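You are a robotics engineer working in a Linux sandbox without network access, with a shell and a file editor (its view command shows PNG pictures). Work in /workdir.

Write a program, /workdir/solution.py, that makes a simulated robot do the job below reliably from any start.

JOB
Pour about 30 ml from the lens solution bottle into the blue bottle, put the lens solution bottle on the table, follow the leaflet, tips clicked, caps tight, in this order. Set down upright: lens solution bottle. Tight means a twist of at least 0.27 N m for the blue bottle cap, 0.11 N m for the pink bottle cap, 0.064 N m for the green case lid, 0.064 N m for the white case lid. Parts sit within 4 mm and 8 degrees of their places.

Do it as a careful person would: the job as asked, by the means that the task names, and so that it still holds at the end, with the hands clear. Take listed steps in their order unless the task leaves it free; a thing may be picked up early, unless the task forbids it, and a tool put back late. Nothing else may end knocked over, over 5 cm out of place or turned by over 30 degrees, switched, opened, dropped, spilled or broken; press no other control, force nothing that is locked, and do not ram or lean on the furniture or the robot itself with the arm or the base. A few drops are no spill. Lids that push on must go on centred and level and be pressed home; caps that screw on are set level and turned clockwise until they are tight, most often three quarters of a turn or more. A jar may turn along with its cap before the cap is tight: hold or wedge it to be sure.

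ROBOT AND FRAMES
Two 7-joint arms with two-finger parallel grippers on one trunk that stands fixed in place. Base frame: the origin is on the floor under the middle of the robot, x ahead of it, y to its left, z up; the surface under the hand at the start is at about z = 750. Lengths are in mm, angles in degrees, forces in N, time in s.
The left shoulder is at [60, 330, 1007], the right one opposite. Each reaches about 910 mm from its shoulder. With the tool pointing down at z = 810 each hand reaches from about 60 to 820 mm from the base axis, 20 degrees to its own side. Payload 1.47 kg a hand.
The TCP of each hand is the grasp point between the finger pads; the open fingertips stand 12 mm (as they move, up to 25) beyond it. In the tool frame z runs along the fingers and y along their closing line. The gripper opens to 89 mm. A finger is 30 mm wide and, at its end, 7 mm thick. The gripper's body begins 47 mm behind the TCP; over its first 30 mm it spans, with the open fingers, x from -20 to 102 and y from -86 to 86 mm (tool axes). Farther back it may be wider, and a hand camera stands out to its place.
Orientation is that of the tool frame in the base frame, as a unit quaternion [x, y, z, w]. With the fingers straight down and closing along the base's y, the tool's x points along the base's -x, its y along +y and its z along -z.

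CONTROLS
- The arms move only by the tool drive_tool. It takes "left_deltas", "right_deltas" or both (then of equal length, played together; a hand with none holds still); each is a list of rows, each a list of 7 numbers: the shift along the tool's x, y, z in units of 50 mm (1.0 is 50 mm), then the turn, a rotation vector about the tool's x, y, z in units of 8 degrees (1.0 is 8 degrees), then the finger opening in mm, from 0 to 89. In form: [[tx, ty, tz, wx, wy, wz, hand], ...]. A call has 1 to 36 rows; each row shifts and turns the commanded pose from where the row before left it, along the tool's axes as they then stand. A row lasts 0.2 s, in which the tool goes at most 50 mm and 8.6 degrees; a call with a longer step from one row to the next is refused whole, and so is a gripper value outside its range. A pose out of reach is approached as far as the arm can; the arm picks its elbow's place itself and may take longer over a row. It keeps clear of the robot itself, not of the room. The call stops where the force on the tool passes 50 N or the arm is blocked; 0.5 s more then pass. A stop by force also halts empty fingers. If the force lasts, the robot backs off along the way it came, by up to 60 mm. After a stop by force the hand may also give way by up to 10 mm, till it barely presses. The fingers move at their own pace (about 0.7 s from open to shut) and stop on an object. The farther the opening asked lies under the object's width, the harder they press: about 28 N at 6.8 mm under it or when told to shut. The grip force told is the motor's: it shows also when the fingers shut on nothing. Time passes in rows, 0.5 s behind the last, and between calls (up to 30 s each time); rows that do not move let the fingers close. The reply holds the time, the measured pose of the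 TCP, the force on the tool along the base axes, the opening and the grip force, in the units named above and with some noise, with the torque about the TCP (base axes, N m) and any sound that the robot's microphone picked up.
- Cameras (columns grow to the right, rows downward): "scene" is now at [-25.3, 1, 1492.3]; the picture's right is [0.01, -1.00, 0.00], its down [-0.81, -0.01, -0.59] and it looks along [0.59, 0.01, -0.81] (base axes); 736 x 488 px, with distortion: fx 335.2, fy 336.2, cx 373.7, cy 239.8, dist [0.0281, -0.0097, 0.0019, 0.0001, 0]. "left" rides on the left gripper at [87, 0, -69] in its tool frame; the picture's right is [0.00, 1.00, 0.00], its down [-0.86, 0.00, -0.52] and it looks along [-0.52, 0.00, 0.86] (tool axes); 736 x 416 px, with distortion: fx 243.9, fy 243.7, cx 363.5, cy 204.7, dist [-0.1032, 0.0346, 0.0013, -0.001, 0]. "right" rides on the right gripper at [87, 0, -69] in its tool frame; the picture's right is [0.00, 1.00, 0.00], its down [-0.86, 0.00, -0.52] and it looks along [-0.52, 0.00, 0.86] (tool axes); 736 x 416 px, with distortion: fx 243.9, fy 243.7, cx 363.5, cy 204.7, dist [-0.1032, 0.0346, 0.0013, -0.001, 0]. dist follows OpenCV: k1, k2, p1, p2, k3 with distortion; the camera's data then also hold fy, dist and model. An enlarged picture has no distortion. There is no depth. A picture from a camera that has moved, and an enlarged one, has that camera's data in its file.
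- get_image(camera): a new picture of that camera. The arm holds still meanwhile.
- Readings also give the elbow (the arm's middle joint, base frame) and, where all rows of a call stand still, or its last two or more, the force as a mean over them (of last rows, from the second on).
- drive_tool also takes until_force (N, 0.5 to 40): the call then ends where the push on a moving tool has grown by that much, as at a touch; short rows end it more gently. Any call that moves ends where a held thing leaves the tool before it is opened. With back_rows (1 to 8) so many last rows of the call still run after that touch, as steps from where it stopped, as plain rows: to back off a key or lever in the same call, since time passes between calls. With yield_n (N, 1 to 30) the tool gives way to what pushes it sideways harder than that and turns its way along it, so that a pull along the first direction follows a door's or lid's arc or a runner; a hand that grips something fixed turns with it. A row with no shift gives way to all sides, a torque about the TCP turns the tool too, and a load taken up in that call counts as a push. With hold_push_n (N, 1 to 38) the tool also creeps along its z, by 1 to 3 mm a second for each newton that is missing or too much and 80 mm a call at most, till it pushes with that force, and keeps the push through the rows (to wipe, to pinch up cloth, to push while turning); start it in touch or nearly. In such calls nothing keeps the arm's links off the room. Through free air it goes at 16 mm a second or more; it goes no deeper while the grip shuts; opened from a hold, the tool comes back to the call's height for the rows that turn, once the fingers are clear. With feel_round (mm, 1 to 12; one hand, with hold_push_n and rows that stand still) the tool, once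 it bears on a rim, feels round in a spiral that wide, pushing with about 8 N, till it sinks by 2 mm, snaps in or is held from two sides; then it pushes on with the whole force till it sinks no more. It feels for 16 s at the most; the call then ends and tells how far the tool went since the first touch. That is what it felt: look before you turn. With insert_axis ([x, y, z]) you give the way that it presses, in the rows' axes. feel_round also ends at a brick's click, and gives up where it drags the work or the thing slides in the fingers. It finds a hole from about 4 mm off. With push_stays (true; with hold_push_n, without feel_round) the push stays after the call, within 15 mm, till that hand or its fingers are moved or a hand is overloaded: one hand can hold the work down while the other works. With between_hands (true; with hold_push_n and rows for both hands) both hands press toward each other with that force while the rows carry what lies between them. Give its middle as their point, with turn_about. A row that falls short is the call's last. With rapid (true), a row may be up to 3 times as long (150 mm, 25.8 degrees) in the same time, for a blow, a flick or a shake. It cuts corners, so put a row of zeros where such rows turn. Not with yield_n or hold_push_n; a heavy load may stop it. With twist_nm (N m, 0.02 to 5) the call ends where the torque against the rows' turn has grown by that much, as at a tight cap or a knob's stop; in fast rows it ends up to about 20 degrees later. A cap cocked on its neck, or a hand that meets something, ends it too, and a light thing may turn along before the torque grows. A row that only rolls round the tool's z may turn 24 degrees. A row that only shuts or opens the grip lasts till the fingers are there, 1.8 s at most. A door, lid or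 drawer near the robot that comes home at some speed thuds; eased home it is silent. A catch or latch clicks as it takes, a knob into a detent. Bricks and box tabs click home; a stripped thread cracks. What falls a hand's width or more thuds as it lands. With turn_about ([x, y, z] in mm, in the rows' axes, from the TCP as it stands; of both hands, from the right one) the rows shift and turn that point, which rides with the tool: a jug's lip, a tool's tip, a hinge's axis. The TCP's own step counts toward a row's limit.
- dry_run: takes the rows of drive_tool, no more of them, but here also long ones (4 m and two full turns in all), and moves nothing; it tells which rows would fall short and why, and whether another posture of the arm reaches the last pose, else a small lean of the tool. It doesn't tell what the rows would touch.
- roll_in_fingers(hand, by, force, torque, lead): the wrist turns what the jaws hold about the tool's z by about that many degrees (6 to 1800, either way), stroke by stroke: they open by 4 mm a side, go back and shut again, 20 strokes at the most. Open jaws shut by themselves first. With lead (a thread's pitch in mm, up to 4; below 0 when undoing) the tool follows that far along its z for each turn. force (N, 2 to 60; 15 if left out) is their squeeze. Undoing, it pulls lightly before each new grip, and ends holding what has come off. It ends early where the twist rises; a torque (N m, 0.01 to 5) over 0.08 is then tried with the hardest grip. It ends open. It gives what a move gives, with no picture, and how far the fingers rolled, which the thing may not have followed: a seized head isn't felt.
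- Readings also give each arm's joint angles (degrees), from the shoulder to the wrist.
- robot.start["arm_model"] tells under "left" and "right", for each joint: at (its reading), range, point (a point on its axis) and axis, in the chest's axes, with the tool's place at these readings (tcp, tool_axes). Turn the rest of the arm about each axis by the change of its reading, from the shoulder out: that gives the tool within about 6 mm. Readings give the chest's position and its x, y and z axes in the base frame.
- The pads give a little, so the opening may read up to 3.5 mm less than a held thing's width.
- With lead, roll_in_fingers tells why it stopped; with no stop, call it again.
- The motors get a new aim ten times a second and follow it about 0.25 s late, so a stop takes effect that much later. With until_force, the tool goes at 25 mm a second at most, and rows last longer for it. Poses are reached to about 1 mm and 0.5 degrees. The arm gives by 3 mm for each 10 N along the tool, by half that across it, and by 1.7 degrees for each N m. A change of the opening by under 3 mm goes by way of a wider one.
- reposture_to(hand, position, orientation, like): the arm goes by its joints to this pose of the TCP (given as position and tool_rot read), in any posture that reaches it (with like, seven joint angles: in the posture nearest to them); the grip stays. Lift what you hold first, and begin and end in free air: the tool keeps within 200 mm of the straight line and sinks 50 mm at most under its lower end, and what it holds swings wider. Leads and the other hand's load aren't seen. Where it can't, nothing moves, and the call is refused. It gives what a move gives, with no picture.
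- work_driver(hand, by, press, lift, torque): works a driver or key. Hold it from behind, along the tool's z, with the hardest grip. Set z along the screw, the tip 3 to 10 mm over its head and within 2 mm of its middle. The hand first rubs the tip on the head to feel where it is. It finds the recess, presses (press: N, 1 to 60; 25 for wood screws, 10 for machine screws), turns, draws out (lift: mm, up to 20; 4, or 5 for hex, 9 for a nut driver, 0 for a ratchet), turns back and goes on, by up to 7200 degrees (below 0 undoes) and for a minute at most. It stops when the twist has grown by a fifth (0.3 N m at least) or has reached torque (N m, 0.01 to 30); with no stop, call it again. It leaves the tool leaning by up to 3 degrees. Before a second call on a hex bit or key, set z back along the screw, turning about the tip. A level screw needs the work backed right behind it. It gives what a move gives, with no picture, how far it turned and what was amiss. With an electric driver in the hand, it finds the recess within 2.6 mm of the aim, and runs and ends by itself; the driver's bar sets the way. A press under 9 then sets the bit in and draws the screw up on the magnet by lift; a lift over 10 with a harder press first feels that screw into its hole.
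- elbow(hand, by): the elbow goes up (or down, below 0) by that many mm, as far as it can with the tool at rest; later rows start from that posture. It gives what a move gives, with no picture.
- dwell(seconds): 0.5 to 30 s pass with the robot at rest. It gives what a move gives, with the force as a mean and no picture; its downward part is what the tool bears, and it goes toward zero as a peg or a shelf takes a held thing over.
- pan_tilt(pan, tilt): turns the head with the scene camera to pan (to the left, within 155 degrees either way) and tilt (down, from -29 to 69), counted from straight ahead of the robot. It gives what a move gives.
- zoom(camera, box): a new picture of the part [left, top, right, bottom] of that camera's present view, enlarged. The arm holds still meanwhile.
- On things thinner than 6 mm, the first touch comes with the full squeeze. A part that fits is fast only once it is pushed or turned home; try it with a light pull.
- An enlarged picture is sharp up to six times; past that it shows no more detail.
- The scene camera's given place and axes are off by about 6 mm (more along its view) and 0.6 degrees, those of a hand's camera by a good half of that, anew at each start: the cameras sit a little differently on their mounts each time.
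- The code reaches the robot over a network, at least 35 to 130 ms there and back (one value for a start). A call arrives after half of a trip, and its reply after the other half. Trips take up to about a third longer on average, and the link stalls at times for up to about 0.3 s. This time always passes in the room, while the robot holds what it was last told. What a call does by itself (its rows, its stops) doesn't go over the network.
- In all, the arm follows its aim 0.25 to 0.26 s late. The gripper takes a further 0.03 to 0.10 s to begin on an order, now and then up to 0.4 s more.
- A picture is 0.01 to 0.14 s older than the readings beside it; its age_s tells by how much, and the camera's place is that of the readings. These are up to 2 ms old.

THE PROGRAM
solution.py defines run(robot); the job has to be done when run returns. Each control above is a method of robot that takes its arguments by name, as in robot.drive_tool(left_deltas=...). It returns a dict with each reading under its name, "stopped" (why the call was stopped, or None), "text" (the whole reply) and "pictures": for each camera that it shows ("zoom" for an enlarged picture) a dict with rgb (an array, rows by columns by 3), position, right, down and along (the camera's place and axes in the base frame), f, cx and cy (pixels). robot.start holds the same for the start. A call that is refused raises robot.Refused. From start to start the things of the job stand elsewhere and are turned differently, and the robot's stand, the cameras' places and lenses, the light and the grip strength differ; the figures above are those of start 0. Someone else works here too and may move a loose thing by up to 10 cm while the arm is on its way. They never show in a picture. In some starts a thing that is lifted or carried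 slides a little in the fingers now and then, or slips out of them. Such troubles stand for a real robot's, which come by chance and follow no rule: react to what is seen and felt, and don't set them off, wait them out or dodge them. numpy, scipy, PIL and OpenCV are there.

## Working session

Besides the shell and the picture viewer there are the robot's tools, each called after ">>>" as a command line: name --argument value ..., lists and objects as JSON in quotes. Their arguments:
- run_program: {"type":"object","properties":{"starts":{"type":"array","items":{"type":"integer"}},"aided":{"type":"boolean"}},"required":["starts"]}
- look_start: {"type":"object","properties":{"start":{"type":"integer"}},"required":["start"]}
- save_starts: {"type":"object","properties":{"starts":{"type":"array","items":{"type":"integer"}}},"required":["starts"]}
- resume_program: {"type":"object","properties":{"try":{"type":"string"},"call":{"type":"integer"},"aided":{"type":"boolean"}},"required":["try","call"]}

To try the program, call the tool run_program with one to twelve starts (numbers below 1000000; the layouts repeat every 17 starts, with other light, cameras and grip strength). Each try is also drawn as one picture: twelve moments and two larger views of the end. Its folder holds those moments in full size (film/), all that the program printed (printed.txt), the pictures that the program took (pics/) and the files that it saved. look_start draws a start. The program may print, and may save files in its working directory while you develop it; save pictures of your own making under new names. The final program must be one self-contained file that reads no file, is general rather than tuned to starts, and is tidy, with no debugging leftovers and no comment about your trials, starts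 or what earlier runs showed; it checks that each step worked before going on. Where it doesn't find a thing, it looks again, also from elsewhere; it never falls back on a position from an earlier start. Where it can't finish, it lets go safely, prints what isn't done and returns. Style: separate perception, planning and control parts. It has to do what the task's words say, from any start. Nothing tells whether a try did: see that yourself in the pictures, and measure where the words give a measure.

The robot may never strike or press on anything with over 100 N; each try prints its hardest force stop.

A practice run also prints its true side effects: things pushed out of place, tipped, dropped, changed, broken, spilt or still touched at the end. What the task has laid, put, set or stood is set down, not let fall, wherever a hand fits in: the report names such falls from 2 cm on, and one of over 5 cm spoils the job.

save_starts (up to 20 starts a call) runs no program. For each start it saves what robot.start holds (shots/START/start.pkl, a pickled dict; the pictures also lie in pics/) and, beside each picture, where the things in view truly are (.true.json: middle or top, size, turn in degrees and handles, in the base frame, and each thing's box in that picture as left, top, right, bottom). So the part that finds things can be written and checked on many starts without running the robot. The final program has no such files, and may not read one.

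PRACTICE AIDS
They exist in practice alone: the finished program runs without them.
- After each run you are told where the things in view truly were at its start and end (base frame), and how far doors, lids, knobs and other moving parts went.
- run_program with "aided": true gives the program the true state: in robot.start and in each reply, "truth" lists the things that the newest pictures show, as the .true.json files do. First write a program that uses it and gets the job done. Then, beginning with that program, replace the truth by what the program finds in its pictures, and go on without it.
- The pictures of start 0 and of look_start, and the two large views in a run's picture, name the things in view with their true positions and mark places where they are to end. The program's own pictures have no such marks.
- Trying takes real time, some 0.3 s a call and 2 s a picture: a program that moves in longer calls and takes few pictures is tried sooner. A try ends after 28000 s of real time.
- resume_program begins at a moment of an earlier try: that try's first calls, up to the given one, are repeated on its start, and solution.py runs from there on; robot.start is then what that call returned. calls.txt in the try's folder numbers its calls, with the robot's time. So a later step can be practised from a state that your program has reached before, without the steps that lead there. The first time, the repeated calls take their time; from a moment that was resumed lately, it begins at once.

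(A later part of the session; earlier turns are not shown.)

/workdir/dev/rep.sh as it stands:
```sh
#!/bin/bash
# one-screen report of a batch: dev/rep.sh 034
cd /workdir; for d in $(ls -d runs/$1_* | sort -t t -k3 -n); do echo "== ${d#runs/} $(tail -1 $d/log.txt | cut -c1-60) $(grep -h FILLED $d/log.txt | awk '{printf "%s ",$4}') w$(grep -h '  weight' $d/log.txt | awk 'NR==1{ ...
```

```bash
cd /workdir; bash dev/rep.sh 042 150 8; grep -n "STEP seat the pink bottle" -A60 runs/042_start10/log.txt | cut -c1-190 | head -90
```

```text
== 042_start3 1594 c1147 PRINT The job is done. 29.1  w29
1330 c957 tighten the white lid at attempt 1: the fingers met something at the white lid
== 042_start10 1166 c701 PRINT Not done: seat the pink bottle; seat the blu 31.7  w31
 177 c116 ! heard: thud, thud, thud
 185 c121 MOVED pink bottle [318. 73. 796.] -> [ 433. -119. 18.] tilt 90
 187 c124 pour 30 ml into the blue bottle at attempt 1: the lens bottle has shifted in the fingers
 462 c277 pour 30 ml into the blue bottle at attempt 2: there is no room for the left hand
 607 c375 seat the pink bottle at attempt 1: the pink bottle is not where it was
 685 c421 seat the pink bottle at attempt 2: the pink bottle is not where it was
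 762 c467 seat the pink bottle at attempt 3: the pink bottle is not where it was
 842 c513 seat the pink bottle at attempt 4: the pink bottle is not where it was
== 042_start13 1628 c1093 PRINT The job is done. 28.2  w29
1357 c919 tighten the white lid at attempt 1: the fingers met something at the white lid
== 042_start16 1978 c1508 PRINT The job is done. 31.7  w34
1135 c909 MOVED blue dropper tip [304. -8. 843.] -> [305. -5. 843.] tilt 1
1135 c909 MOVED blue bottle cap [304. -8. 846.] -> [305. -5. 842.] tilt 1
1566 c1236 tighten the green lid at attempt 1: the caddy is not where it was
1823 c1414 tighten the white lid at attempt 1: the caddy is not where it was
== 042_start19 1808 c1219 PRINT The job is done. 29.1  w30
 166 c106 pour 30 ml into the blue bottle at attempt 1: there is no room for the left hand
 510 c301 seat the blue bottle at attempt 1: the blue bottle has shifted in the fingers
 567 c342 seat the blue bottle at attempt 2: the caddy is not where it was
 743 c464 seat the pink tip at attempt 1: no arm has a clear way
== 042_start20 1822 c1245 PRINT The job is done. 31.7  w32
 111 c67 find the parts at attempt 1: the views of the caddy do not agree
 218 c132 find the parts at attempt 2: the views of the caddy do not agree
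== 042_start23 1641 c1210 PRINT The job is done. 32.6  w32
== 042_start24 1590 c1135 PRINT The job is done. 31.3  w31
 898 c638 MOVED blue bottle [ 324. -156. 800.] -> [ 326. -158. 800.] tilt 0
 898 c638 MOVED blue dropper tip [ 324. -156. 843.] -> [ 326. -158. 843.] tilt 0
1059 c747 MOVED pink bottle cap [ 396. -130. 847.] -> [ 396. -130. 842.] tilt 0
1321 c940 MOVED blue bottle [ 326. -158. 800.] -> [ 328. -160. 800.] tilt 0
1321 c940 MOVED twin case [ 378. -189. 788.] -> [ 382. -191. 788.] tilt 0
1321 c940 MOVED blue dropper tip [ 326. -158. 843.] -> [ 328. -160. 843.] tilt 0
1321 c940 MOVED green case lid [ 360. -196. 797.] -> [ 364. -198. 794.] tilt 0
== 042_start25 1881 c1968 PRINT The job is done. 27.8  w27
 179 c877 pour 30 ml into the blue bottle at attempt 1: no arm has a clear way
1619 c1808 tighten the white lid at attempt 1: the fingers met something at the white lid
1792 c1912 MOVED blue bottle [295. -63. 800.] -> [301. -55. 800.] tilt 0
1792 c1912 MOVED travel caddy [337. -75. 772.] -> [341. -73. 772.] tilt 0
1792 c1912 MOVED pink bottle [368. -44. 800.] -> [376. -46. 800.] tilt 0
1792 c1912 MOVED blue dropper tip [295. -63. 843.] -> [301. -55. 843.] tilt 0
1792 c1912 MOVED blue bottle cap [295. -63. 842.] -> [301. -55. 842.] tilt 0
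1792 c1912 MOVED pink dropper tip [368. -44. 843.] -> [376. -46. 843.] tilt 0
== 042_start26 1725 c1189 PRINT The job is done. 32.2  w29
1361 c942 MOVED white case lid [ 466. -160. 764.] -> [ 401. -203. 764.] tilt 0
1361 c942 seat the white lid at attempt 1: the white lid is not where it was
== 042_start28 1650 c1159 PRINT The job is done. 29.1  w29
1364 c954 MOVED twin case [453. 82. 788.] -> [452. 86. 788.] tilt 0
1364 c954 MOVED green case lid [471. 76. 797.] -> [470. 80. 794.] tilt 0
== 042_start29 1532 c1109 PRINT The job is done. 28.6  w29
94: 600 c369 STEP seat the pink bottle
95- 600 c371 take pink bottle left h0 t0 cost 0.0
96- 607 c375  v79 see pink bottle m0.03 at [329.34  59.66 796.  ] err [-103.66  178.66  778.  ] lean 0/90 moved 16.9
97- 607 c375    SETBACK in locate the pink bottle is not where it was
98- 607 c375 PRINT Could not seat the pink bottle at attempt 1: the pink bottle is not where it was
99- 670 c415 survey caddy 1/0.71 white lid 0/0.80 blue tip 3/0.59 blue cap 0/0.58 green lid 1/0.60 pink tip 1/0.65 pink cap 1/0.54 case 0/0.58 pink bottle 223/0.00 lens bottle 1/0.45 blue bo
100- 670 c417 take pink bottle left h20 t0 cost 0.1
101- 685 c421  v86 see pink bottle m0.03 at [329.12  84.33 796.  ] err [-103.88  203.33  778.  ] lean 0/90 moved 15.5
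102- 685 c421    SETBACK in locate the pink bottle is not where it was
103- 685 c421 PRINT Could not seat the pink bottle at attempt 2: the pink bottle is not where it was
104- 749 c461 survey caddy 1/0.58 white lid 1/0.74 blue tip 2/0.59 blue cap 1/0.59 green lid 1/0.56 pink tip 1/0.62 pink cap 1/0.52 case 1/0.55 pink bottle 223/0.00 lens bottle 1/0.44 blue b
105- 749 c463 take pink bottle left h30 t0 cost 0.1
106- 762 c467  v93 see pink bottle m0.05 at [326.36  79.97 796.  ] err [-106.64  198.97  778.  ] lean 0/90 moved 10.5
107- 762 c467    SETBACK in locate the pink bottle is not where it was
108- 762 c467 PRINT Could not seat the pink bottle at attempt 3: the pink bottle is not where it was
109- 829 c507 survey caddy 1/0.62 white lid 0/0.75 blue tip 3/0.49 blue cap 1/0.64 green lid 1/0.57 pink tip 1/0.53 pink cap 1/0.60 case 1/0.53 pink bottle 223/0.00 lens bottle 3/0.51 blue b
110- 829 c509 take pink bottle left h0 t0 cost 0.1
111- 842 c513  v100 see pink bottle m0.03 at [331.46  64.98 796.  ] err [-101.54  183.98  778.  ] lean 0/90 moved 14.9
112- 842 c513    SETBACK in locate the pink bottle is not where it was
113- 842 c513 PRINT Could not seat the pink bottle at attempt 4: the pink bottle is not where it was
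114- 906 c553 survey caddy 1/0.75 white lid 1/0.90 blue tip 2/0.59 blue cap 0/0.62 green lid 1/0.61 pink tip 2/0.75 pink cap 1/0.55 case 0/0.57 pink bottle 223/0.00 lens bottle 1/0.48 blue b
115- 906 c555 take pink bottle left h30 t0 cost 0.1
116- 918 c559  v107 see pink bottle m0.05 at [326.49  80.3  796.  ] err [-106.51  199.3   778.  ] lean 0/90 moved 10.8
117- 918 c559    SETBACK in locate the pink bottle is not where it was
118- 918 c559 PRINT Could not seat the pink bottle at attempt 5: the pink bottle is not where it was
119- 983 c599 survey caddy 0/0.60 white lid 0/0.74 blue tip 3/0.66 blue cap 1/0.63 green lid 1/0.56 pink tip 2/0.62 pink cap 1/0.63 case 1/0.63 pink bottle 223/0.00 lens bottle 2/0.41 blue b
120- 983 c601 take pink bottle left h-30 t0 cost 0.0
121- 996 c605  v114 see pink bottle m0.03 at [321.58  82.11 796.  ] err [-111.42  201.11  778.  ] lean 0/90 moved 9.7
122- 996 c605    SETBACK in locate the pink bottle is not where it was
123- 996 c605 PRINT Could not seat the pink bottle at attempt 6: the pink bottle is not where it was
124-1061 c645 survey caddy 1/0.71 white lid 1/0.91 blue tip 3/0.64 blue cap 1/0.70 green lid 1/0.63 pink tip 1/0.66 pink cap 1/0.71 case 1/0.58 pink bottle 223/0.00 lens bottle 2/0.55 blue b
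125-1061 c647 take pink bottle right h120 t0 cost 0.4
126-1076 c651  v121 see pink bottle m0.04 at [311.92  86.68 796.  ] err [-121.08  205.68  778.  ] lean 0/90 moved 15.5
127-1076 c651    SETBACK in locate the pink bottle is not where it was
128-1076 c651 PRINT Could not seat the pink bottle at attempt 7: the pink bottle is not where it was
129-1141 c692 survey caddy 1/0.62 white lid 0/0.90 blue tip 1/0.53 blue cap 1/0.57 green lid 1/0.62 pink tip 1/0.79 pink cap 0/0.63 case 1/0.57 pink bottle 223/0.00 lens bottle 1/0.48 blue b
130-1141 c694 take pink bottle left h-20 t0 cost 0.0
131-1159 c698  v128 see pink bottle m0.03 at [329.02  74.11 796.  ] err [-103.98  193.11  778.  ] lean 0/90 moved 10.4
132-1159 c698    SETBACK in locate the pink bottle is not where it was
133-1159 c698 PRINT Could not seat the pink bottle at attempt 8: the pink bottle is not where it was
134-1159 c698 STEP clear the hands
135-1166 c701 PRINT Not done: seat the pink bottle; seat the blue tip; seat the pink tip; seat the blue cap; seat the pink cap; tighten the blue cap; tighten the pink cap; seat the case; sea
```

```bash
cd /workdir; head -45 runs/042_start10/log.txt | cut -c1-220; sed -n 95,122p runs/042_start10/calls.txt | cut -c1-150; ls runs/042_start10/film
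```

```text
   0 c0 STEP find the parts
  61 c39 survey caddy 1/0.57 white lid 1/0.73 blue tip 3/0.51 blue cap 0/0.52 green lid 1/0.47 pink tip 1/0.78 pink cap 2/0.45 lens bottle 2/0.40 case 1/0.40 blue bottle 1/0.49 pink bottle 1/0.46 95
 104 c66 cal left [-0.67  2.02  3.43] [-0.02  0.07  0.38] m0.92 at [419.37 -11.09 772.09] err [ 0.37 -0.09  0.09] lean 0/0 yaw -0.0
 144 c94 cal right [-2.3  -2.16  0.32] [-0.21  0.1  -0.22] m0.91 at [419.47 -11.11 771.57] err [ 0.47 -0.11 -0.43] lean 0/0 yaw 0.5
 144 c94 STEP pour 30 ml into the blue bottle
 144 c98 take lens bottle left h70 t70 cost 0.1
 156 c102  v17 see lens bottle m0.89 at [497.62 467.42 828.5 ] err [-0.38  0.42  0.5 ] lean 0/0 moved 1.7
 160 c104   touch False short [ 0.7   1.83 -1.15] F [-0.1  0.3  0.5]
 164 c107   grip 66.7 27.6 [-0.25  0.04  0.1 ]
 177 c116    ! drive_tool heard: thud, thud, thud
 185 c121    MOVED pink bottle [318.  73. 796.] -> [ 433. -119.   18.] tilt 90
 185 c121  v18 see blue bottle m0.88 at [330.76 -28.74 796.  ] err [0.76 0.26 0.  ] lean 0/0 moved 1.5
 186 c123  v19 load lens bottle False m0.41 [-7.   0.  11.7] true [-17.95  -0.68   5.06] lean 1/0 w 66.7
 187 c124 PRINT Could not pour 30 ml into the blue bottle at attempt 1: the lens bottle has shifted in the fingers
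 216 c143 survey caddy 1/0.62 white lid 1/0.80 blue tip 2/0.48 blue cap 1/0.55 green lid 1/0.62 pink tip 1/0.80 pink cap 2/0.61 case 2/0.47 blue bottle 1/0.88 pink bottle 223/0.46 95
 216 c143 put_down lens bottle
 216 c144  v23 load lens bottle False m0.42 [-7.   -0.   11.65] true [-17.73   0.21   5.09] lean 1/1 w 66.7
 230 c148   touch True short [ 0.54  0.72 43.3 ] F [ 0.3  0.6 -1.1]
 231 c150  v24 load lens bottle False m0.39 [-8.35 -0.    9.05] true [-17.05  -0.58   5.17] lean 0/0 w 66.7
 236 c154  v25 see lens bottle m0.84 at [702.36 400.26 828.5 ] err [-0.64  0.26  0.5 ] lean 0/0 moved 0.6
 248 c161 take lens bottle left h30 t70 cost 0.1
 258 c165  v26 see lens bottle m0.70 at [702.53 400.47 828.5 ] err [-0.47  0.47  0.5 ] lean 0/0 moved 0.3
 263 c167   touch False short [ 0.98 -1.52 -1.25] F [ 0.6 -0.5 -1.1]
 267 c171   grip 66.0 27.9 [-0.01 -0.23 -0.11]
 269 c173   veto left hand would fall short: row 8, 9, 10, 11, 12, 13 (row 8: the arm would meet the other arm; short by 22.0 mm and 14.0
 269 c174   veto left hand would fall short: row 6 (row 6: the arm would meet the robot's body; short by 20.0 mm and 0.0 degrees; another
 269 c175   veto left hand would fall short: row 9, 10, 11, 12, 13, 14 (row 9: the arm would meet the other arm; short by 21.0 mm and 14.
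 269 c176   veto left hand would fall short: row 7 (row 7: the arm would meet the robot's body; short by 22.0 mm and 0.0 degrees; another
 291 c190  v27 see blue bottle m0.86 at [330.87 -28.78 796.  ] err [0.87 0.22 0.  ] lean 0/0 moved 0.1
 292 c192  v28 load lens bottle True m0.69 [ 0.35 -0.    0.35] true [ 0.13 -0.19  0.04] lean 0/0 w 66.0
 297 c194  v29 see blue bottle m0.86 at [330.85 -28.74 796.  ] err [0.85 0.26 0.  ] lean 0/0 moved 0.0
 298 c196  v30 load lens bottle True m0.74 [ 0.35 -0.    0.3 ] true [0.3  0.08 0.22] lean 45/45 w 66.0
 301 c198  v31 see blue bottle m0.88 at [330.57 -29.03 796.  ] err [ 0.57 -0.03  0.  ] lean 0/0 moved 0.4
 302 c200  v32 load lens bottle True m0.74 [0.35 0.   0.3 ] true [ 0.87  0.26 -0.23] lean 62/62 w 66.0
 368 c207   weight 2.985
 369 c209  v33 load lens bottle True m0.72 [ 0.  0. -1.] true [0.61 0.43 0.19] lean 70/70 w 66.0
 372 c213  v35 lean ['75.87'] 0.0
 373 c215  v36 lean ['76.27'] 0.0
 374 c217  v37 lean ['76.38'] 0.0
 375 c219  v38 lean ['76.76'] 0.0
 376 c221  v39 lean ['76.76'] 0.0
 377 c223  v40 lean ['77.23'] 0.0
 378 c225  v41 lean ['77.23'] 0.0
 378 c227  v42 lean ['77.61'] 0.0
 379 c229  v43 lean ['78.07'] 0.0
95 144.9 s dry_run
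96 146.4 s dry_run
97 147.0 s dry_run
98 147.7 s dry_run
99 147.9 s dry_run
100 154.9 s drive_tool
101 155.9 s dwell
102 156.0 s zoom
103 156.9 s drive_tool
104 160.5 s drive_tool
105 161.3 s drive_tool
106 162.1 s drive_tool
107 163.5 s drive_tool
108 165.3 s drive_tool
109 165.9 s dry_run
110 166.4 s dry_run
111 166.7 s dry_run
112 167.1 s dry_run
113 167.3 s dry_run
114 167.7 s dry_run
115 167.8 s dry_run
116 176.9 s drive_tool
117 177.2 s dry_run
118 177.3 s dry_run
119 183.7 s drive_tool
120 184.8 s dwell
121 184.8 s zoom
122 186.1 s dwell
00_0s.png
01_43s.png
02_85s.png
03_124s.png
04_187s.png
05_271s.png
06_357s.png
07_502s.png
08_690s.png
09_853s.png
10_1003s.png
11_1166s.png
```

```bash
cd /workdir; cat src/c_reach.py
```

```text
# =============================================================================
# Planning: where an arm can go
# =============================================================================

TRAVEL_HEIGHT = 970.0
ARM_LENGTH, WRIST_OFFSET, WRIST_LENGTH = 632.0, 76.0, 247.0


class Chain:
    """An arm's kinematics. Like the robot's controller, it follows the tool by the least joint motion."""

    def __init__(self, start, name):
        model, origin, axes = start["arm_model"][name], start["chest position"], np.array(start["chest axes"])
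        self.name = name
        self.readings = vec(*model["at"])
        self.points = origin + np.array([*model["point"], model["tcp"]]) @ axes
        self.axes = unit(np.array(model["axis"]) @ axes)
        self.tool = (np.array(model["tool_axes"]) @ axes).T
        self.low, self.high = np.array(model["range"]).T + [[8], [-8]]
        self.low[3] = 36.0  # The elbow is straight at 23 degrees.

    def forward(self, joints):
        """Points on the joints' axes with the TCP last, the axes, and the tool's orientation."""
        turns = rot_about(self.axes * (joints - self.readings)[:, None])
        frames = np.array(list(itertools.accumulate(turns, np.matmul)))
        links = np.einsum("nij,nj->ni", frames, np.diff(self.points, axis=0))
        points = np.cumsum(np.vstack([self.points[0], links]), axis=0)
        return points, np.einsum("nij,nj->ni", frames, self.axes), frames[-1] @ self.tool

    def track(self, joints, pose):
        """The joints that take the tool on to a nearby pose; None if it is out of reach."""
        goal = pose.R
        for _ in range(6):
            points, axes, R = self.forward(joints)
            error = np.concatenate([(pose.p - points[-1]) / 300, np.radians(R @ turn_between(R, goal))])
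            if np.linalg.norm(error) < 0.004:
                return joints
            jacobian = np.vstack([np.cross(axes, points[-1] - points[:-1]).T / 300, axes.T])
            change = np.degrees(jacobian.T @ np.linalg.solve(jacobian @ jacobian.T + 1e-4 * np.eye(6), error))
            joints = joints + change * min(1.0, 30.0 / np.abs(change).max())
        return None

    def slack(self, joints):
        return np.minimum(joints - self.low, self.high - joints)

    def spheres(self, joints):
        """Centres and radii of spheres that fill the wrist, the forearm and the upper arm."""
        points, axes, _ = self.forward(joints)
        shoulder, elbow, wrist = points[0], points[3], points[4]
        bend = wrist + 0.55 * axes[4] * (axes[4] @ (elbow - wrist))
        centres = np.vstack([wrist + np.outer((-42, 0, 42), axes[5]), np.linspace(wrist, bend, 5)[1:],
                             np.linspace(bend, elbow, 4)[1:], np.linspace(elbow, shoulder, 4)[1:]])
        return centres, np.repeat([58.0, 56.0, 62.0, 70.0], [3, 4, 3, 3])


@dataclass(frozen=True, eq=False)
class Stance:
    """An arm at a pose, with its fingers' opening and what they hold (in the tool frame).

    shortfall: where the arm really stands so, a function that asks the robot what speaks against a path.
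    """
    chain: Chain
    pose: Pose
    joints: np.ndarray
    width: float
    load: Thing = None
    shortfall: Callable = None

    def spheres(self):
        centres, radii = hand_spheres(round(self.width))
        if self.load:
            surface = self.load.at(self.load.shape.surface)
            centres, radii = np.vstack([centres, surface]), np.concatenate([radii, np.full(len(surface), 0.5)])
        centres = self.pose.p + centres @ self.pose.R.T
        if self.joints is None:
            return centres, radii
        arm_centres, arm_radii = self.chain.spheres(self.joints)
        return np.vstack([centres, arm_centres]), np.concatenate([radii, arm_radii])

    def berth(self):
        """The spheres that the other arm has to stay out of; the robot wants much room round elbow and shoulder."""
        centres, radii = self.spheres()
        radii[-6:] += (8, 8, 8, 20, 20, 40)
        return centres, radii

    def facing(self, poses):
        """The same poses, their headings changed by whole turns to suit the last joint."""
        middle = np.mean([pose.heading for pose in poses])
        turns = wrap(middle, azimuth(poses[-1].p - SHOULDER[self.chain.name])) - middle
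        return [pose.turned(turns) for pose in poses]

    def within_reach(self, pose):
        """A pose in the air, drawn toward the shoulder by as much as an upright hand falls short of it."""
        offset = pose.backed(WRIST_LENGTH).p - SHOULDER[self.chain.name]
        beyond = math.hypot(*offset[:2]) - WRIST_OFFSET - math.sqrt(max(ARM_LENGTH ** 2 - offset[2] ** 2, 0.0))
        return pose.shifted(-beyond * bearing(azimuth(offset))) if beyond > 0 else pose

    def along(self, path, step, turn, strict=True):
        """The stances on the way along a path; the last is None if the arm cannot follow."""
        stance, least = self, np.minimum(self.chain.slack(self.joints) - 1.0, 0.0)
        for goal in path:
            start = stance.pose
            spin = abs(goal.heading - start.heading) + abs(goal.tilt - start.tilt)
            count = math.ceil(max(np.linalg.norm(goal.p - start.p) / step, spin / turn))
            for index in range(1, count + 1):
                pose = start.toward(goal, index / count)
                joints = self.chain.track(stance.joints, pose)
                if joints is None or (strict and np.any(self.chain.slack(joints) < least)):
                    yield None
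                    return
                stance = replace(stance, pose=pose, joints=joints, shortfall=None)
                yield stance

    def roughly_at(self, path, stride):
        """The stance at a path's end, found in long strides; None if it is out of reach."""
        end = [self, *self.along(path, stride, stride / 4, strict=False)][-1]
        return end if end and self.chain.slack(end.joints).min() > -3 else None

    def strain(self):
        """A cost that grows near the joints' limits."""
        return float(np.sum(np.maximum(1 - self.chain.slack(self.joints) / 25, 0) ** 2))


class Room:
    """What an arm has to keep clear of: the table, things on it, the leaflet and the other arm."""

    def __init__(self, world, other, ignored=()):
        self.world, self.other = world, other.berth()
        columns = [(*shoulder[:2], 62.0, 900.0) for shoulder in SHOULDER.values()]
        if world:
            columns += [column for thing in world.others(*ignored) for column in thing.columns] + world.clutter
        self.columns = np.array(columns)

    def gaps(self, stance):
        """The least distance to each column, the table, the leaflet and the other arm."""
        centres, radii = stance.spheres()
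        gaps = np.full(len(self.columns) + 3, 60.0)
        low = centres[:, 2] - radii < self.columns[:, 3].max() + 20
        if low.any():
            flat = distance.cdist(centres[low, :2], self.columns[:, :2]) - self.columns[:, 2]
            above = centres[low, 2:] - self.columns[:, 3]
            outside = np.hypot(np.maximum(flat, 0), np.maximum(above, 0))
            gaps[:-3] = (outside + np.minimum(np.maximum(flat, above), 0) - radii[low, None]).min(axis=0)
        if self.world:
            gaps[-3] = (centres[:, 2] - radii - self.world.support(centres, radii / 3)).min()
            gaps[-2] = (self.world.off_leaflet(centres) - radii).min() - 8
        gaps[-1] = (distance.cdist(centres, self.other[0]) - radii[:, None] - self.other[1]).min() - 4
        return gaps


def crowding(gaps):
    """A cost that grows as things come close."""
    return float(np.sum(np.sort(np.maximum(1 - gaps / 20, 0) ** 2)[-8:]))


@dataclass(frozen=True, eq=False)
class Course:
    """A way (path) to the first of some working poses, the opening there, and the stance at the end."""
    path: list
    poses: list
    width: float
    end: Stance
    cost: float


def walk(stance, path, room, margin):
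    """The stance at a path's end; None if it is out of reach or passes closer to something than its ends."""
    stances = [stance, *stance.along(path, 20.0, 8.0)]
    if stances[-1] is None:
        return None
    needed = np.minimum(np.minimum(room.gaps(stance), np.maximum(room.gaps(stances[-1]), 1.0)) - 0.5, margin)
    return stances[-1] if all(np.all(room.gaps(between) >= needed) for between in stances) else None


def route(stance, goal, level, detour):
    """Up, over and down. An empty hand travels hanging from its wrist; a detour leads round the shoulder."""
    up, over = (stance.within_reach(pose.at_height(level)) if pose.p[2] < level else pose for pose in (stance.pose, goal))
    first, last = up, over
    if not stance.load:
        first, last = (stance.within_reach(Pose(at_height(pose.backed(200).p, pose.p[2]), pose.heading)) for pose in (up, over))
    middle = first.toward(last, 0.5)
    middle = middle.shifted(detour * bearing(azimuth(middle.backed(200).p - SHOULDER[stance.chain.name])))
    return [up, first, *[middle][:detour], last, over, goal]


def courses(stance, options, room, lowest=TRAVEL_HEIGHT, **at_work):
    """The options (cost, working poses) that the arm can carry out, the most promising first.

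    at_work: the opening or load that the hand has at the working poses, if they are not its present ones.
    """
    working, ranked = replace(stance, **at_work), []
    attempt = room.world.attempt if room.world else 0
    chance = np.random.default_rng(attempt)
    for cost, poses in options:
        if all(room.gaps(replace(working, pose=pose, joints=None)).min() > 0 for pose in poses[::-1]):
            poses = stance.facing(poses)
            if len(poses) > 1 and np.linalg.norm(stance.within_reach(poses[0]).p - poses[0].p) < 20:
                poses[0] = stance.within_reach(poses[0])
            first = working.roughly_at(route(stance, poses[0], lowest, 60)[2:], 240.0 if len(options) > 8 else 40.0)
            keys = [first, *first.along(poses[1:], 200.0, 60.0)] if first else [None]
            gaps = keys[-1] and np.min([room.gaps(key) for key in keys], axis=0)
            if keys[-1] and gaps.min() > 0:
                cost += crowding(gaps) + first.strain() + keys[-1].strain() + chance.uniform(0, 0.3 * attempt)
                ranked.append((cost + abs(poses[0].heading - stance.pose.heading) / 1000, poses, first))
    for cost, poses, first in sorted(ranked, key=lambda entry: entry[0]):
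        for detour, rise in itertools.product((0, 90, 180), (0, 45, 110, 180)) if walk(first, poses, room, 0.5) else ():
            path = route(stance, poses[0], lowest + rise, detour)
            there = walk(stance, path, room, 10.0)
            end = there and walk(replace(there, **at_work), poses, room, 0.5)
            if end and not (stance.shortfall and stance.shortfall(path + poses[1:])):
                yield Course(path, poses, end.width, end, cost)
                break


def best_course(*arguments, **options):
    return next(courses(*arguments, **options), None)
```

```bash
cd /workdir; cat src/c_steps.py
```

```text
# =============================================================================
# Planning: the poses for each kind of step
# =============================================================================

PARKED = {name: Pose(vec(250, 560 * side, 1150), 0.0) for name, side in SIDE.items()}
PARKED_JOINTS = vec(-50, -32, 0, 116, 0, 96, -50)
SIDE_GRIP = (70,)
ANY_GRIP = (0, -12, 12, -22, 22)


@dataclass(frozen=True)
class Grip:
    """Where on its axis a part is held, the opening before, during and after the hold, and the point on the pads.

    That point lies inset from the fingertips' end, and aside from their middle, away from the camera.
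    """
    height: float
    approach: float
    held: float
    release: float
    inset: float = 0.0
    aside: float = 0.0


GRIPS = {BOTTLE: Grip(34, 48, 34.8, 44), TIP: Grip(12, 28, 10.5, 22), CAP: Grip(14, 45, 31.8, 39),
         LID: Grip(5, 42, 30.7, 35), CASE: Grip(10, 75, 62.8, 70), LENS_BOTTLE: Grip(72, OPEN, 65.2, OPEN, 13.5)}
FALLEN_GRIPS = {BOTTLE: Grip(40, 52, 34.8, 44, 7, 0), TIP: Grip(8.4, 38, 23, 32, 4.5, 10),
                CAP: Grip(20, 48, 31.8, 39, 5, 3), LID: Grip(6.5, 44, 30.7, 37, 4, 8)}
UPTURNED_LID_GRIP = Grip(3, 44, 30.7, 37, 3.5, 2)


def grip_for(thing):
    if thing.shape is LID and thing.upturned:
        return UPTURNED_LID_GRIP
    return (FALLEN_GRIPS if thing.fallen else GRIPS)[thing.shape]


def grasp_pose(thing, heading, tilt=0.0):
    """A fallen part is gripped with its top toward the camera, so that tilting the hand stands it up."""
    grip = grip_for(thing)
    if thing.fallen and not thing.upturned:
        heading = wrap(azimuth(thing.R[:, 2]), heading)
    if not thing.shape.round:
        heading = thing.yaw + 90 + 180 * round((heading - thing.yaw - 90) / 180)
    height = grip.height + (0.0 if grip.inset else abs(tilt) / 6)
    return pose_with(vec(-grip.aside, 0, finger_reach(grip.held) - grip.inset), thing.at(height * UP), heading, tilt)


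def before_grasp(thing, pose):
    if thing.shape is LENS_BOTTLE:
        return pose.backed(75)
    return pose.raised(thing.shape.height - grip_for(thing).height + 35)


def headings_for(thing):
    if thing.fallen and not thing.upturned:
        return (azimuth(thing.R[:, 2]),)
    return range(0, 360, 10) if thing.shape.round else (thing.yaw - 90, thing.yaw + 90)


def righting_tilts(thing):
    """Tilts for gripping a fallen part, first those that leave the hand most room to turn it upright."""
    grip, angles = grip_for(thing), np.radians(np.arange(max(55 - thing.lean, -30), 12, 3))
    corner = (15 + grip.aside * np.sign(-angles)) * np.abs(np.sin(angles)) + grip.inset * np.cos(angles)
    room = thing.at(grip.height * UP)[2] - thing.lowest - 2.0
    return np.degrees(angles[corner <= max(room, corner.min())])


def upright_tilt(load):
    """The hand's tilt at which the held part is upright."""
    return wrap(math.degrees(math.atan2(load.R[0, 2], -load.R[2, 2])), 90.0)


def pose_holding(load, target, heading, lean=0.0):
    """The pose in which a held part stands at a target, upright or leaning on an edge."""
    tilt = upright_tilt(load) - lean
    if not load.shape.round:
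        heading = wrap(target.yaw - azimuth(Pose(load.p, 0.0, tilt).R @ load.R[:, 0]), heading)
    pose = pose_with(load.p, target.p, heading, tilt)
    return pose.raised(target.p[2] - load.carried(pose.p, pose.R).lowest) if lean else pose


def carrying_height(stance, world):
    """The lowest height of the TCP at which a load passes over the loose parts."""
    tops = [thing.top[2] for thing in world.others("lens bottle", *world.seated)] + [world.things["caddy"].top[2]]
    return stance.pose.p[2] - stance.load.carried(stance.pose.p, stance.pose.R).lowest + max(tops) + 14


def pick_courses(stance, thing, room, tilts):
    """Ways to take a part; each ends with the part lifted."""
    grip, tilts = grip_for(thing), righting_tilts(thing) if thing.fallen else tilts
    poses = [grasp_pose(thing, heading, tilt) for heading in headings_for(thing) for tilt in tilts]
    across = max(0.0, -SIDE[stance.chain.name] * thing.p[1]) / 300
    options = [(across + abs(pose.tilt - tilts[0]) / (3 if thing.fallen else 10), [before_grasp(thing, pose), pose])
               for pose in poses]
    for course in courses(replace(stance, width=grip.approach), options, room):
        pose = course.end.pose
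        holding = replace(course.end, width=grip.held, load=thing.seen_from(pose.p, pose.R))
        lifted = list(holding.along([pose.raised(30)], 30.0, 8.0))[-1]
        if lifted:
            yield replace(course, end=lifted)


def release_width(stance):
    return max(GRIPS[stance.load.shape].release, stance.width + 8 * (stance.load.shape is TIP))


def put_course(stance, target, depth, room):
    """A way to bring the held part over a target, to lower it there and to let go.

    A part that was gripped lying is left leaning by as much as the hand cannot tilt so near the table.
    """
    load, options = stance.load, []
    leans = [0.0] if load.shape is LENS_BOTTLE else {max(upright_tilt(load) - most, 0.0) for most in range(48, 76, 4)}
    for heading, lean in itertools.product(range(0, 360, 10) if load.shape.round else [0], leans):
        pose = pose_holding(load, target, heading, lean)
        options.append((lean / 3, [pose.raised(depth + (50 if depth else 35)), pose.raised(depth), pose]))
    return best_course(stance, options, room, carrying_height(stance, room.world), load=None, width=release_width(stance))


def likely_opening(misses):
    """The offset at which a seat's opening most likely lies, given those at which a part has met its rim."""
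    grid = square_grid(2.7, 0.3)
    chances = np.exp(-np.sum(grid ** 2, axis=1) / 1.5)
    for miss in misses:
        chances *= np.where(np.linalg.norm((grid - miss)[:, :2], axis=1) < 0.6, 0.15, 1.0)
    return grid[np.argmax((distance.cdist(grid, grid) < 0.7) @ chances)]


def transfer(stances, thing, targets, depth, world, tilts=(0,)):
    """The best way for one arm to take a part to the first of some targets that can be reached: (pick, target)."""
    rooms = {name: Room(world, other_arm(stances, name), [thing.name]) for name in stances}
    picks = [pick for name, stance in stances.items()
             for pick in itertools.islice(pick_courses(stance, thing, rooms[name], tilts), 1 if thing.shape.round else 2)]
    for target in targets if picks else ():
        found = [(pick, put_course(pick.end, target, depth, rooms[pick.end.chain.name])) for pick in picks]
        found = [(pick.cost + put.cost, pick) for pick, put in found if put]
        if found:
            return min(found, key=lambda entry: entry[0])[1], target
    return None, None


def other_arm(stances, name):
    return next(stance for key, stance in stances.items() if key != name)


def standing_places(thing, world, near, room=None, count=12):
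    """The part standing on free spots, well apart, near a wished place."""
    on_board, chosen = thing.shape is not LENS_BOTTLE, []
    for spot in free_spots(world, near, room or thing.shape.radius + 18, on_board, thing.name):
        if len(chosen) < count and all(flat_distance(spot, other) > 30 for other in chosen):
            chosen.append(spot)
    yaws = [0.0] if thing.shape.round else [world.things["caddy"].yaw + turn for turn in (0, 90, 180)]
    return [Thing.named(thing.name, spot, rot_z(yaw)) for spot in chosen for yaw in yaws]


def resting_places(thing, world):
    """Where to put down a held part: the lens bottle on the bare table, anything else on the board close by."""
    if thing.shape is LENS_BOTTLE:
        return standing_places(thing, world, world.board.at(vec(230, 410, 0)))
    return standing_places(thing, world, thing.p, thing.shape.radius + 30) + standing_places(thing, world, thing.p)


# ----- Caps and lids

def holding_pose(bottle, heading, tilt):
    return pose_with(vec(0, 0, 14), bottle.at(46 * UP), heading, tilt)


def turning_pose(thing, heading):
    return grasp_pose(thing, heading).raised(2.0 if thing.shape is CAP else 0.0)


def turning_course(stance, thing, room, spans):
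    """A way to a cap or lid and the widest clockwise stroke for which there is room."""
    options = []
    for span, heading in itertools.product(spans, range(0, 360, 6 if min(spans) > 30 else 3)):
        start = turning_pose(thing, heading)
        stroke = [start.turned(-angle) for angle in np.linspace(0, span, 2 + span // 25)]
        options.append((120 / span, [before_grasp(thing, start), *stroke]))
    return best_course(stance, options, room, width=GRIPS[thing.shape].release + 1)


def capping_courses(stances, cap, bottle, world):
    """A way for one arm to hold the bottle from the side and for the other to turn its cap: (hold, turn)."""
    found = []
    for name, stance in stances.items():
        turner = other_arm(stances, name)
        if not turning_course(turner, cap, Room(world, stance, [cap.name]), [36]):
            continue
        poses = [holding_pose(bottle, heading, tilt) for heading in range(0, 360, 8) for tilt in (70, 76, 82)]
        options = [(abs(pose.tilt - 76) / 20 + abs(wrap(pose.heading + 90 * SIDE[name])) / 120, [pose.backed(55), pose])
                   for pose in poses]
        holds = courses(replace(stance, width=48), options, Room(world, turner, [bottle.name, cap.name]))
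        for hold in itertools.islice(holds, 12):
            turn = turning_course(turner, cap, Room(world, replace(hold.end, width=35), [cap.name]), [36, 60, 90])
            found += [(hold.cost + turn.cost, hold, turn)] if turn else []
            if len(found) % 3 == 0 and turn:
                break
    return min(found, key=lambda entry: entry[0])[1:] if found else (None, None)


def lid_course(stances, lid, world):
    found = [turning_course(stance, lid, Room(world, other_arm(stances, name), [lid.name]), [12, 18, 24, 36])
             for name, stance in stances.items()]
    return min(filter(None, found), key=lambda course: course.cost, default=None)


# ----- Pouring

LIP_PATH = ((0, -70, 170), (45, -20, 80), (62, -4, 35), (70, -1, 17), (76, -1, 7.5), (79, -1, 6), (81, -2.5, 6))


def pouring_pose(load, mouth, heading, lean):
    """The pose in which the held bottle leans by so much, its lip on LIP_PATH: (lean, past the mouth, over it)."""
    leans, past, over = np.transpose(LIP_PATH)
    place = mouth + np.interp(lean, leans, past) * bearing(heading) + np.interp(lean, leans, over) * UP
    lip = load.top + 11.0 * np.cross(load.R[:, 2], (0, 1, 0))
    return pose_with(lip, place, heading, upright_tilt(load) - lean)


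def in_sight(pose, point, width, obstacles):
    """Whether the hand's camera has a clear view, so wide, of a point."""
    columns = np.array([column for thing in obstacles for column in thing.columns])
    sight = np.linspace(point, pose.p + pose.R @ CAMERA_PLACE, 30)
    near = distance.cdist(sight[:, :2], columns[:, :2]) < columns[:, 2] + width / 2
    return not np.any(near & (sight[:, 2:] < columns[:, 3] + 4))


def watching_course(stance, bottle, heading, world, room):
    """A way to a pose from which the level in the bottle and the lip over it can be seen."""
    options = []
    for side, angle, length in itertools.product((-1, 1), range(40, 131, 10), (220, 260, 300)):
        pose = pose_looking_at(bottle.at(50 * UP), length, heading + side * angle, CAMERA_TILT - 62)
        if in_sight(pose, bottle.at(22 * UP), 40, world.others(bottle.name, "lens bottle")):
            options.append((abs(angle - 85) / 40 + (length - 220) / 100, [pose]))
    return best_course(replace(stance, width=OPEN), options, room)


def pouring_courses(stance, watcher, bottle, world):
    """A way for the hand with the lens bottle to pour and for the other to watch: (pour, watch)."""
    options = [(0, [pouring_pose(stance.load, bottle.top, heading, lean) for lean in (0, 22, 45, 62, 70, 76, 88)])
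               for heading in range(0, 360, 10)]
    room, found = Room(world, watcher, ["lens bottle"]), []
    for pour in itertools.islice(courses(stance, options, room, carrying_height(stance, world)), 10):
        watch = watching_course(watcher, bottle, pour.end.pose.heading, world, Room(world, pour.end, ["lens bottle"]))
        if watch and walk(pour.end, pour.poses[::-1], Room(world, watch.end, ["lens bottle"]), 0.5):
            found.append((pour.cost + watch.cost, pour, watch))
        if len(found) == 3:
            break
    return min(found, key=lambda entry: entry[0])[1:] if found else (None, None)


def pouring_places(pick, stances, world):
    """Where the blue bottle could be filled: where it stands, if that will do, and free spots on the board."""
    bottle, watcher = world.things["blue bottle"], other_arm(stances, pick.end.chain.name)
    for place in [bottle, *standing_places(bottle, world, vec(450, 120, 0), count=20)]:
        if pouring_courses(pick.end, watcher, place, replace(world, things={**world.things, bottle.name: place}))[0]:
            yield place


# ----- Looking

def survey_poses(name, attempt):
    """Views from above, from the hand's own side across the table; they differ from one attempt to the next."""
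    offset = 45 * min(attempt, 1) * bearing(137 * attempt)
    return [pose_looking_at(vec(x, SIDE[name] * y, 780) + offset, 400, 0.0) for x, y in ((400, 420), (470, 150), (380, -130))]


def calibration_options(name, caddy):
    """For each of several very different views of the caddy, the poses that come near it."""
    ahead = azimuth(caddy.p - SHOULDER[name])
    for turn, tilt in ((-90, 5), (-35, 50), (0, 20), (35, 50), (90, 5)):
        yield [(abs(aside) / 20 + abs(lean) / 10 + (length - 270) / 60,
                [pose_looking_at(caddy.top, length, ahead + turn + aside, tilt + lean)])
               for aside in (-40, -20, 0, 20, 40) for lean in (-10, 0, 15) for length in (270, 330)]


def viewing_course(stances, thing, world, headings=range(0, 360, 30)):
    """A way for one of the hands to a clear view of a part."""
    taller = [other for other in world.others(thing.name) if other.top[2] > thing.top[2] + 9]
    length = 150 + max(thing.shape.height, 1.5 * thing.shape.radius)
    poses = [pose_looking_at(thing.middle, length, heading, 0.0) for heading in headings]
    options = [(0 if not taller or in_sight(pose, thing.middle, 2 * thing.shape.radius, taller) else 2, [pose])
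               for pose in poses]
    found = [best_course(stance, options, Room(world, other_arm(stances, name))) for name, stance in stances.items()]
    return min(filter(None, found), key=lambda course: course.cost, default=None)
```

```bash
cd /workdir; cat src/d_arm.py; cat src/f_pouring.py
```

```text
# =============================================================================
# Control: one arm
# =============================================================================

class Setback(Exception):
    """A step did not work out; the caller may look again and repeat it."""


class Arm:
    """Drives one arm along poses and keeps track of what it has been told."""

    MAX_ROWS = 36

    def __init__(self, robot, name):
        self.robot, self.name = robot, name
        self.read(robot.start)
        self.opening = min(OPEN, self.width)
        roll = SIDE[name] * robot.start[name + "_joint angles"][6]
        self.aim = self.measured(azimuth(self.p - SHOULDER[name]) + roll)
        self.told_p, self.told_R, self.doubt = self.p, self.R, 0.5

    def read(self, reply):
        prefix = self.name + "_"
        self.reply = reply
        self.p = np.array(reply[prefix + "position"], float)
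        self.R = Rotation.from_quat(reply[prefix + "tool_rot"]).as_matrix()
        self.width, self.joints = reply[prefix + "width"], vec(*reply[prefix + "joint angles"])
        self.force = np.array(reply.get(prefix + "mean force", reply[prefix + "wrist_force"]), float)
        self.moment = np.array(reply[prefix + "moment"], float)

    def measured(self, heading_near):
        heading = wrap(azimuth(self.R[:, 1]) + 90.0, heading_near)
        tilt = math.degrees(math.atan2(self.R[:, 2] @ bearing(heading), -self.R[2, 2]))
        return Pose(self.p, heading, tilt)

    def rows(self, path, speed, turn, opening, ease=True):
        """The rows that lead along a path of poses, gently at each leg's ends."""
        rows, last, p, R = [], self.aim, self.told_p, self.told_R
        last = replace(last, p=p)
        for goal in path:
            spin = abs(goal.heading - last.heading) + abs(goal.tilt - last.tilt)
            spin += np.linalg.norm(turn_between(R, last.R))
            count = math.ceil(max(np.linalg.norm(goal.p - last.p) / speed, spin / turn, goal is path[-1]))
            shares = np.ones(count)
            if ease and count > 1:
                shares = np.concatenate([[0.35], np.ones(count - 1), [0.5, 0.15]])
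            for share in np.cumsum(shares) / shares.sum():
                pose = last.toward(goal, share)
                rows.append([*(R.T @ (pose.p - p) / 50), *(turn_between(R, pose.R) / 8), opening])
                p, R = pose.p, pose.R
            last = goal
        return [[float(value) for value in row] for row in rows]

    def shortfall(self, path):
        """Why the arm could not follow this path, or None if it can."""
        rows = self.rows(path, 150.0, 30.0, self.opening, ease=False)
        if len(rows) > self.MAX_ROWS:
            rows = self.rows(path, 400.0, 80.0, self.opening, ease=False)
        text = self.robot.dry_run(**{self.name + "_deltas": rows})["text"]
        return None if "every row is in reach" in text else text

    def drive(self, rows, **options):
        """Plays rows; tells whether all of them ran."""
        for first in range(0, len(rows), self.MAX_ROWS):
            self.read(self.robot.drive_tool(**{self.name + "_deltas": rows[first:first + self.MAX_ROWS]}, **options))
            if self.reply["stopped"] or "out of reach" in self.reply["text"]:
                self.forget_aim()
                return False
        return True

    def complaint(self):
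        short = [line for line in self.reply["text"].splitlines() if "out of reach" in line]
        return self.reply["stopped"] or " ".join(short)

    def forget_aim(self):
        self.aim = self.measured(self.aim.heading)
        self.told_p, self.told_R, self.doubt = self.p, self.R, 4.0

    def follow(self, path, speed=40.0, turn=7.5, opening=None, ease=True, **options):
        """Moves along a path; tells whether it got to the end."""
        if opening is not None:
            self.opening = opening
        rows = self.rows(path, speed, turn, self.opening, ease)
        self.aim = path[-1]
        self.told_p, self.told_R = self.aim.p, self.aim.R
        if not self.drive(rows, **options):
            return False
        if np.linalg.norm(self.force) < 5.0:
            self.learn_aim(0.3 + (50 * np.linalg.norm(rows[-1][:3]) / 6) ** 2)
        return True

    def learn_aim(self, noise):
        """In free air the tool scatters about the commanded pose, which shows where that is."""
        gain = self.doubt / (self.doubt + noise)
        self.told_p = self.told_p + gain * (self.p - self.told_p)
        self.told_R = self.told_R @ rot_about(gain * turn_between(self.told_R, self.R))
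        self.doubt = (1 - gain) * self.doubt + 0.02

    def move(self, *path, **options):
        if not self.follow(list(path), **options):
            raise Setback(f"the {self.name} arm was held up: {self.complaint()}")

    def settle(self, pose, within=0.4, tries=6):
        """Repeats small corrections, as the joints stick and slip, till the tool is at the pose."""
        for attempt in range(tries):
            error = pose.p - self.p
            if np.linalg.norm(error[:2]) < within and abs(error[2]) < 1.0:
                return
            self.move(pose.shifted(np.clip(0.6 * error, -0.6, 0.6) * (attempt > 0)), speed=3.0)

    def touch(self, goal, force, speed=1.0):
        """Moves slowly toward a pose; tells whether something was met on the way."""
        start = self.aim
        if self.follow([goal], speed=speed, ease=False, until_force=force):
            return False
        if not self.reply["stopped"]:
            raise Setback(f"the {self.name} arm cannot reach")
        line = unit(goal.p - start.p)
        self.aim = replace(goal, p=start.p + line * (line @ (self.p - start.p)))
        self.told_p, self.told_R, self.doubt = self.aim.p, self.aim.R, 0.3
        return True

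    def hold_still(self, count=3, **options):
        return self.drive([[0.0] * 6 + [float(self.opening)]] * count, **options)

    def grip(self, opening):
        self.opening = opening
        self.hold_still(2)
        return self.width


class Hand(Arm):
    """An arm with its camera and with the part that it holds (load, in the tool frame)."""

    def __init__(self, robot, name):
        super().__init__(robot, name)
        self.chain, self.camera = Chain(robot.start, name), Camera()
        self.first_view, self.first_p, self.first_R = View(robot.start["pictures"][name], self.camera), self.p, self.R
        self.load, self.load_width, self.load_look = None, 0.0, None
        self.at_rest = True

    @property
    def stance(self):
        return Stance(self.chain, self.aim, self.joints, min(self.width, OPEN), self.load, self.shortfall)

    @property
    def held(self):
        return self.load.carried(self.p, self.R)

    def drive(self, rows, **options):
        done, self.at_rest = super().drive(rows, **options), False
        if self.load and (self.width < self.load_width - 5 or "left the tool" in self.reply["text"]):
            name, self.load = self.load.name, None
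            raise Setback(f"the {name} slipped out of the fingers")
        return done

    def rest(self):
        if not self.at_rest:
            self.read(self.robot.dwell(seconds=0.5))
            self.at_rest = True

    def view_of(self, picture):
        """The camera is placed by the tool's readings, so that what it sees suits the arm."""
        turn = self.R @ self.first_R.T
        place = dict(zip(("right", "down", "along"), self.first_view.given_axes @ turn.T),
                     position=self.p + turn @ (self.first_view.given_eye - self.first_p))
        centres, radii = hand_spheres(round(min(self.width, OPEN)))
        return View({**picture, **place}, self.camera, (self.p + centres @ self.R.T, radii))

    def glance(self):
        self.rest()
        return self.view_of(self.robot.get_image(camera=self.name)["pictures"][self.name])

    def look(self, point, radius):
        """An enlarged picture of what lies round a point."""
        self.rest()
        as_at_first = self.first_p + self.first_R @ self.R.T @ (point - self.p)
        centre, half = self.first_view.project(as_at_first), radius / self.first_view.pixel_size(as_at_first)
        box = np.clip([centre - half * vec(1.3, 1), centre + half * vec(1.3, 1)], 0, self.first_view.rgb.shape[1::-1])
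        if np.min(box[1] - box[0]) < 12:
            raise Setback(f"the {self.name} camera cannot see the place")
        return self.view_of(self.robot.zoom(camera=self.name, box=box.ravel().tolist())["pictures"]["zoom"])

    def travel(self, path, **options):
        """A longer move, checked with the robot beforehand and slower with a bottle in the hand."""
        reason = self.shortfall(path)
        if reason:
            raise Setback(reason)
        if self.load and self.load.shape in (BOTTLE, LENS_BOTTLE):
            options.update(speed=24.0, turn=6.0)
        self.move(*path, **options)

    def untwist(self):
        """Takes the arm from free air to its parking pose in its usual posture, if the robot finds a way."""
        if np.abs(self.joints - PARKED_JOINTS).max() < 10:
            return
        pose = PARKED[self.name]
        try:
            self.read(self.robot.reposture_to(hand=self.name, position=pose.p.tolist(), like=PARKED_JOINTS.tolist(),
                                              orientation=Rotation.from_matrix(pose.R).as_quat().tolist()))
        except self.robot.Refused:
            return
        self.aim, self.at_rest = pose, False
        self.told_p, self.told_R, self.doubt = pose.p, pose.R, 2.0
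        if self.reply["stopped"]:
            self.forget_aim()
            raise Setback(f"the {self.name} arm was held up: {self.complaint()}")


# =============================================================================
# Control: pouring
# =============================================================================

DOSE, ENOUGH, AFTER_RUN = 30.0, 26.5, 4.5
NEWTONS_PER_ML, ML_PER_DEGREE = 0.00981, 12.0


class Pouring(Handling):
    """Fills the blue bottle with one hand while the other hand's camera watches the level."""

    filled = 0.0

    def fill(self):
        if self.filled >= ENOUGH:
            return
        hand = self.take_lens_bottle()
        watcher = self.other(hand)
        pour, watch = pouring_courses(hand.stance, watcher.stance, self.thing("blue bottle"), self.world)
        self.start_course(pour)
        self.go(watcher, watch.poses[0])
        try:
            for lean in (45, 62, 70):
                self.locate(watcher, "blue bottle", 10)
                self.require_firm_hold(hand)
                self.lean_to(hand, lean)
            self.dose(hand, watcher)
        finally:
            if hand.load:
                self.lean_to(hand, 0)
        self.park(watcher)

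    def take_lens_bottle(self):
        """Takes the lens bottle, after moving the blue bottle if the arms have no room to pour where it stands."""
        self.stand_up("blue bottle")
        for _ in range(3):
            lens, bottle = self.thing("lens bottle"), self.thing("blue bottle")
            pick, _ = transfer(self.stances(), lens, resting_places(lens, self.world), 0.0, self.world, SIDE_GRIP)
            places = pouring_places(pick, self.stances(), self.world) if pick else iter(())
            first = next(places, None)
            if first is bottle:
                return self.take(pick, lens.name)
            if first:
                self.move_part(bottle.name, [first, *itertools.islice(places, 2)])
        raise Setback("there is no way to pour")

    def lean_to(self, hand, lean, speed=15.0, turn=3.0, ease=True):
        """Leans the lens bottle, keeping its lip on the way to the blue bottle's mouth."""
        now = upright_tilt(hand.load) - hand.aim.tilt
        between = [knot for knot in (22, 45, 62, 70, 76) if min(now, lean) + 2 < knot < max(now, lean) - 2]
        path = [pouring_pose(hand.load, self.thing("blue bottle").top, hand.aim.heading, knot)
                for knot in (*sorted(between, reverse=bool(lean < now)), lean)]
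        if abs(lean - now) > 10:
            self.check_way(hand, path)
        hand.move(*path, speed=speed, turn=turn, ease=ease)

    def weigh(self, hand):
        return -np.mean([self.robot.dwell(seconds=10)[hand.name + "_mean force"][2] for _ in range(6)])

    def dose(self, hand, watcher):
        """Pours by the level that is seen. The weight lost checks it, and a limit to the lean backs it up."""
        bottle, weight, before = self.thing("blue bottle"), self.weigh(hand), self.filled
        onset = 79.5 - (weight - 3.0) / NEWTONS_PER_ML / ML_PER_DEGREE
        lean, limit = onset - 4.0, onset + 2.5 + (DOSE - before) / ML_PER_DEGREE
        self.require_firm_hold(hand)
        self.lean_to(hand, lean, speed=3.0, turn=1.0)

        def wall():
            return far_wall(watcher.look(bottle.at(45 * UP), 48), bottle)

        empty = wall()
        for _ in range(5):
            stop_at = max(DOSE - AFTER_RUN, (DOSE + self.filled) / 2)
            while self.filled < stop_at and lean < limit:
                lean += 0.25 if self.filled < 18 else 0.12
                self.lean_to(hand, lean, ease=False)
                self.filled = np.clip(volume_risen_to(empty, wall()), self.filled - 2, self.filled + 10).clip(0)
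            self.lean_to(hand, lean - 8, turn=4.0, ease=False)
            weighed = before + (weight - self.weigh(hand)) / NEWTONS_PER_ML
            seen = max(before, np.median([volume_risen_to(empty, wall()) for _ in range(3)]))
            self.filled = seen if abs(seen - weighed) < 10 else weighed
            if self.filled >= ENOUGH:
                return
            lean, limit = lean - 0.5, lean + (DOSE - self.filled) / ML_PER_DEGREE
            self.lean_to(hand, lean, speed=3.0, turn=1.0)
        raise Setback("the blue bottle does not fill")

    def stand_lens_bottle(self):
        """Puts the lens bottle on the table, or makes sure that it stands there."""
        hand = next((hand for hand in self.hands.values() if hand.load), None)
        if hand:
            self.put_down(hand, resting_places(hand.held, self.world))
            self.park(hand)
        elif self.world.inside_board(self.inspect("lens bottle").p) > -LENS_BOTTLE.radius:
            self.move_part("lens bottle", resting_places(self.thing("lens bottle"), self.world), SIDE_GRIP)
```

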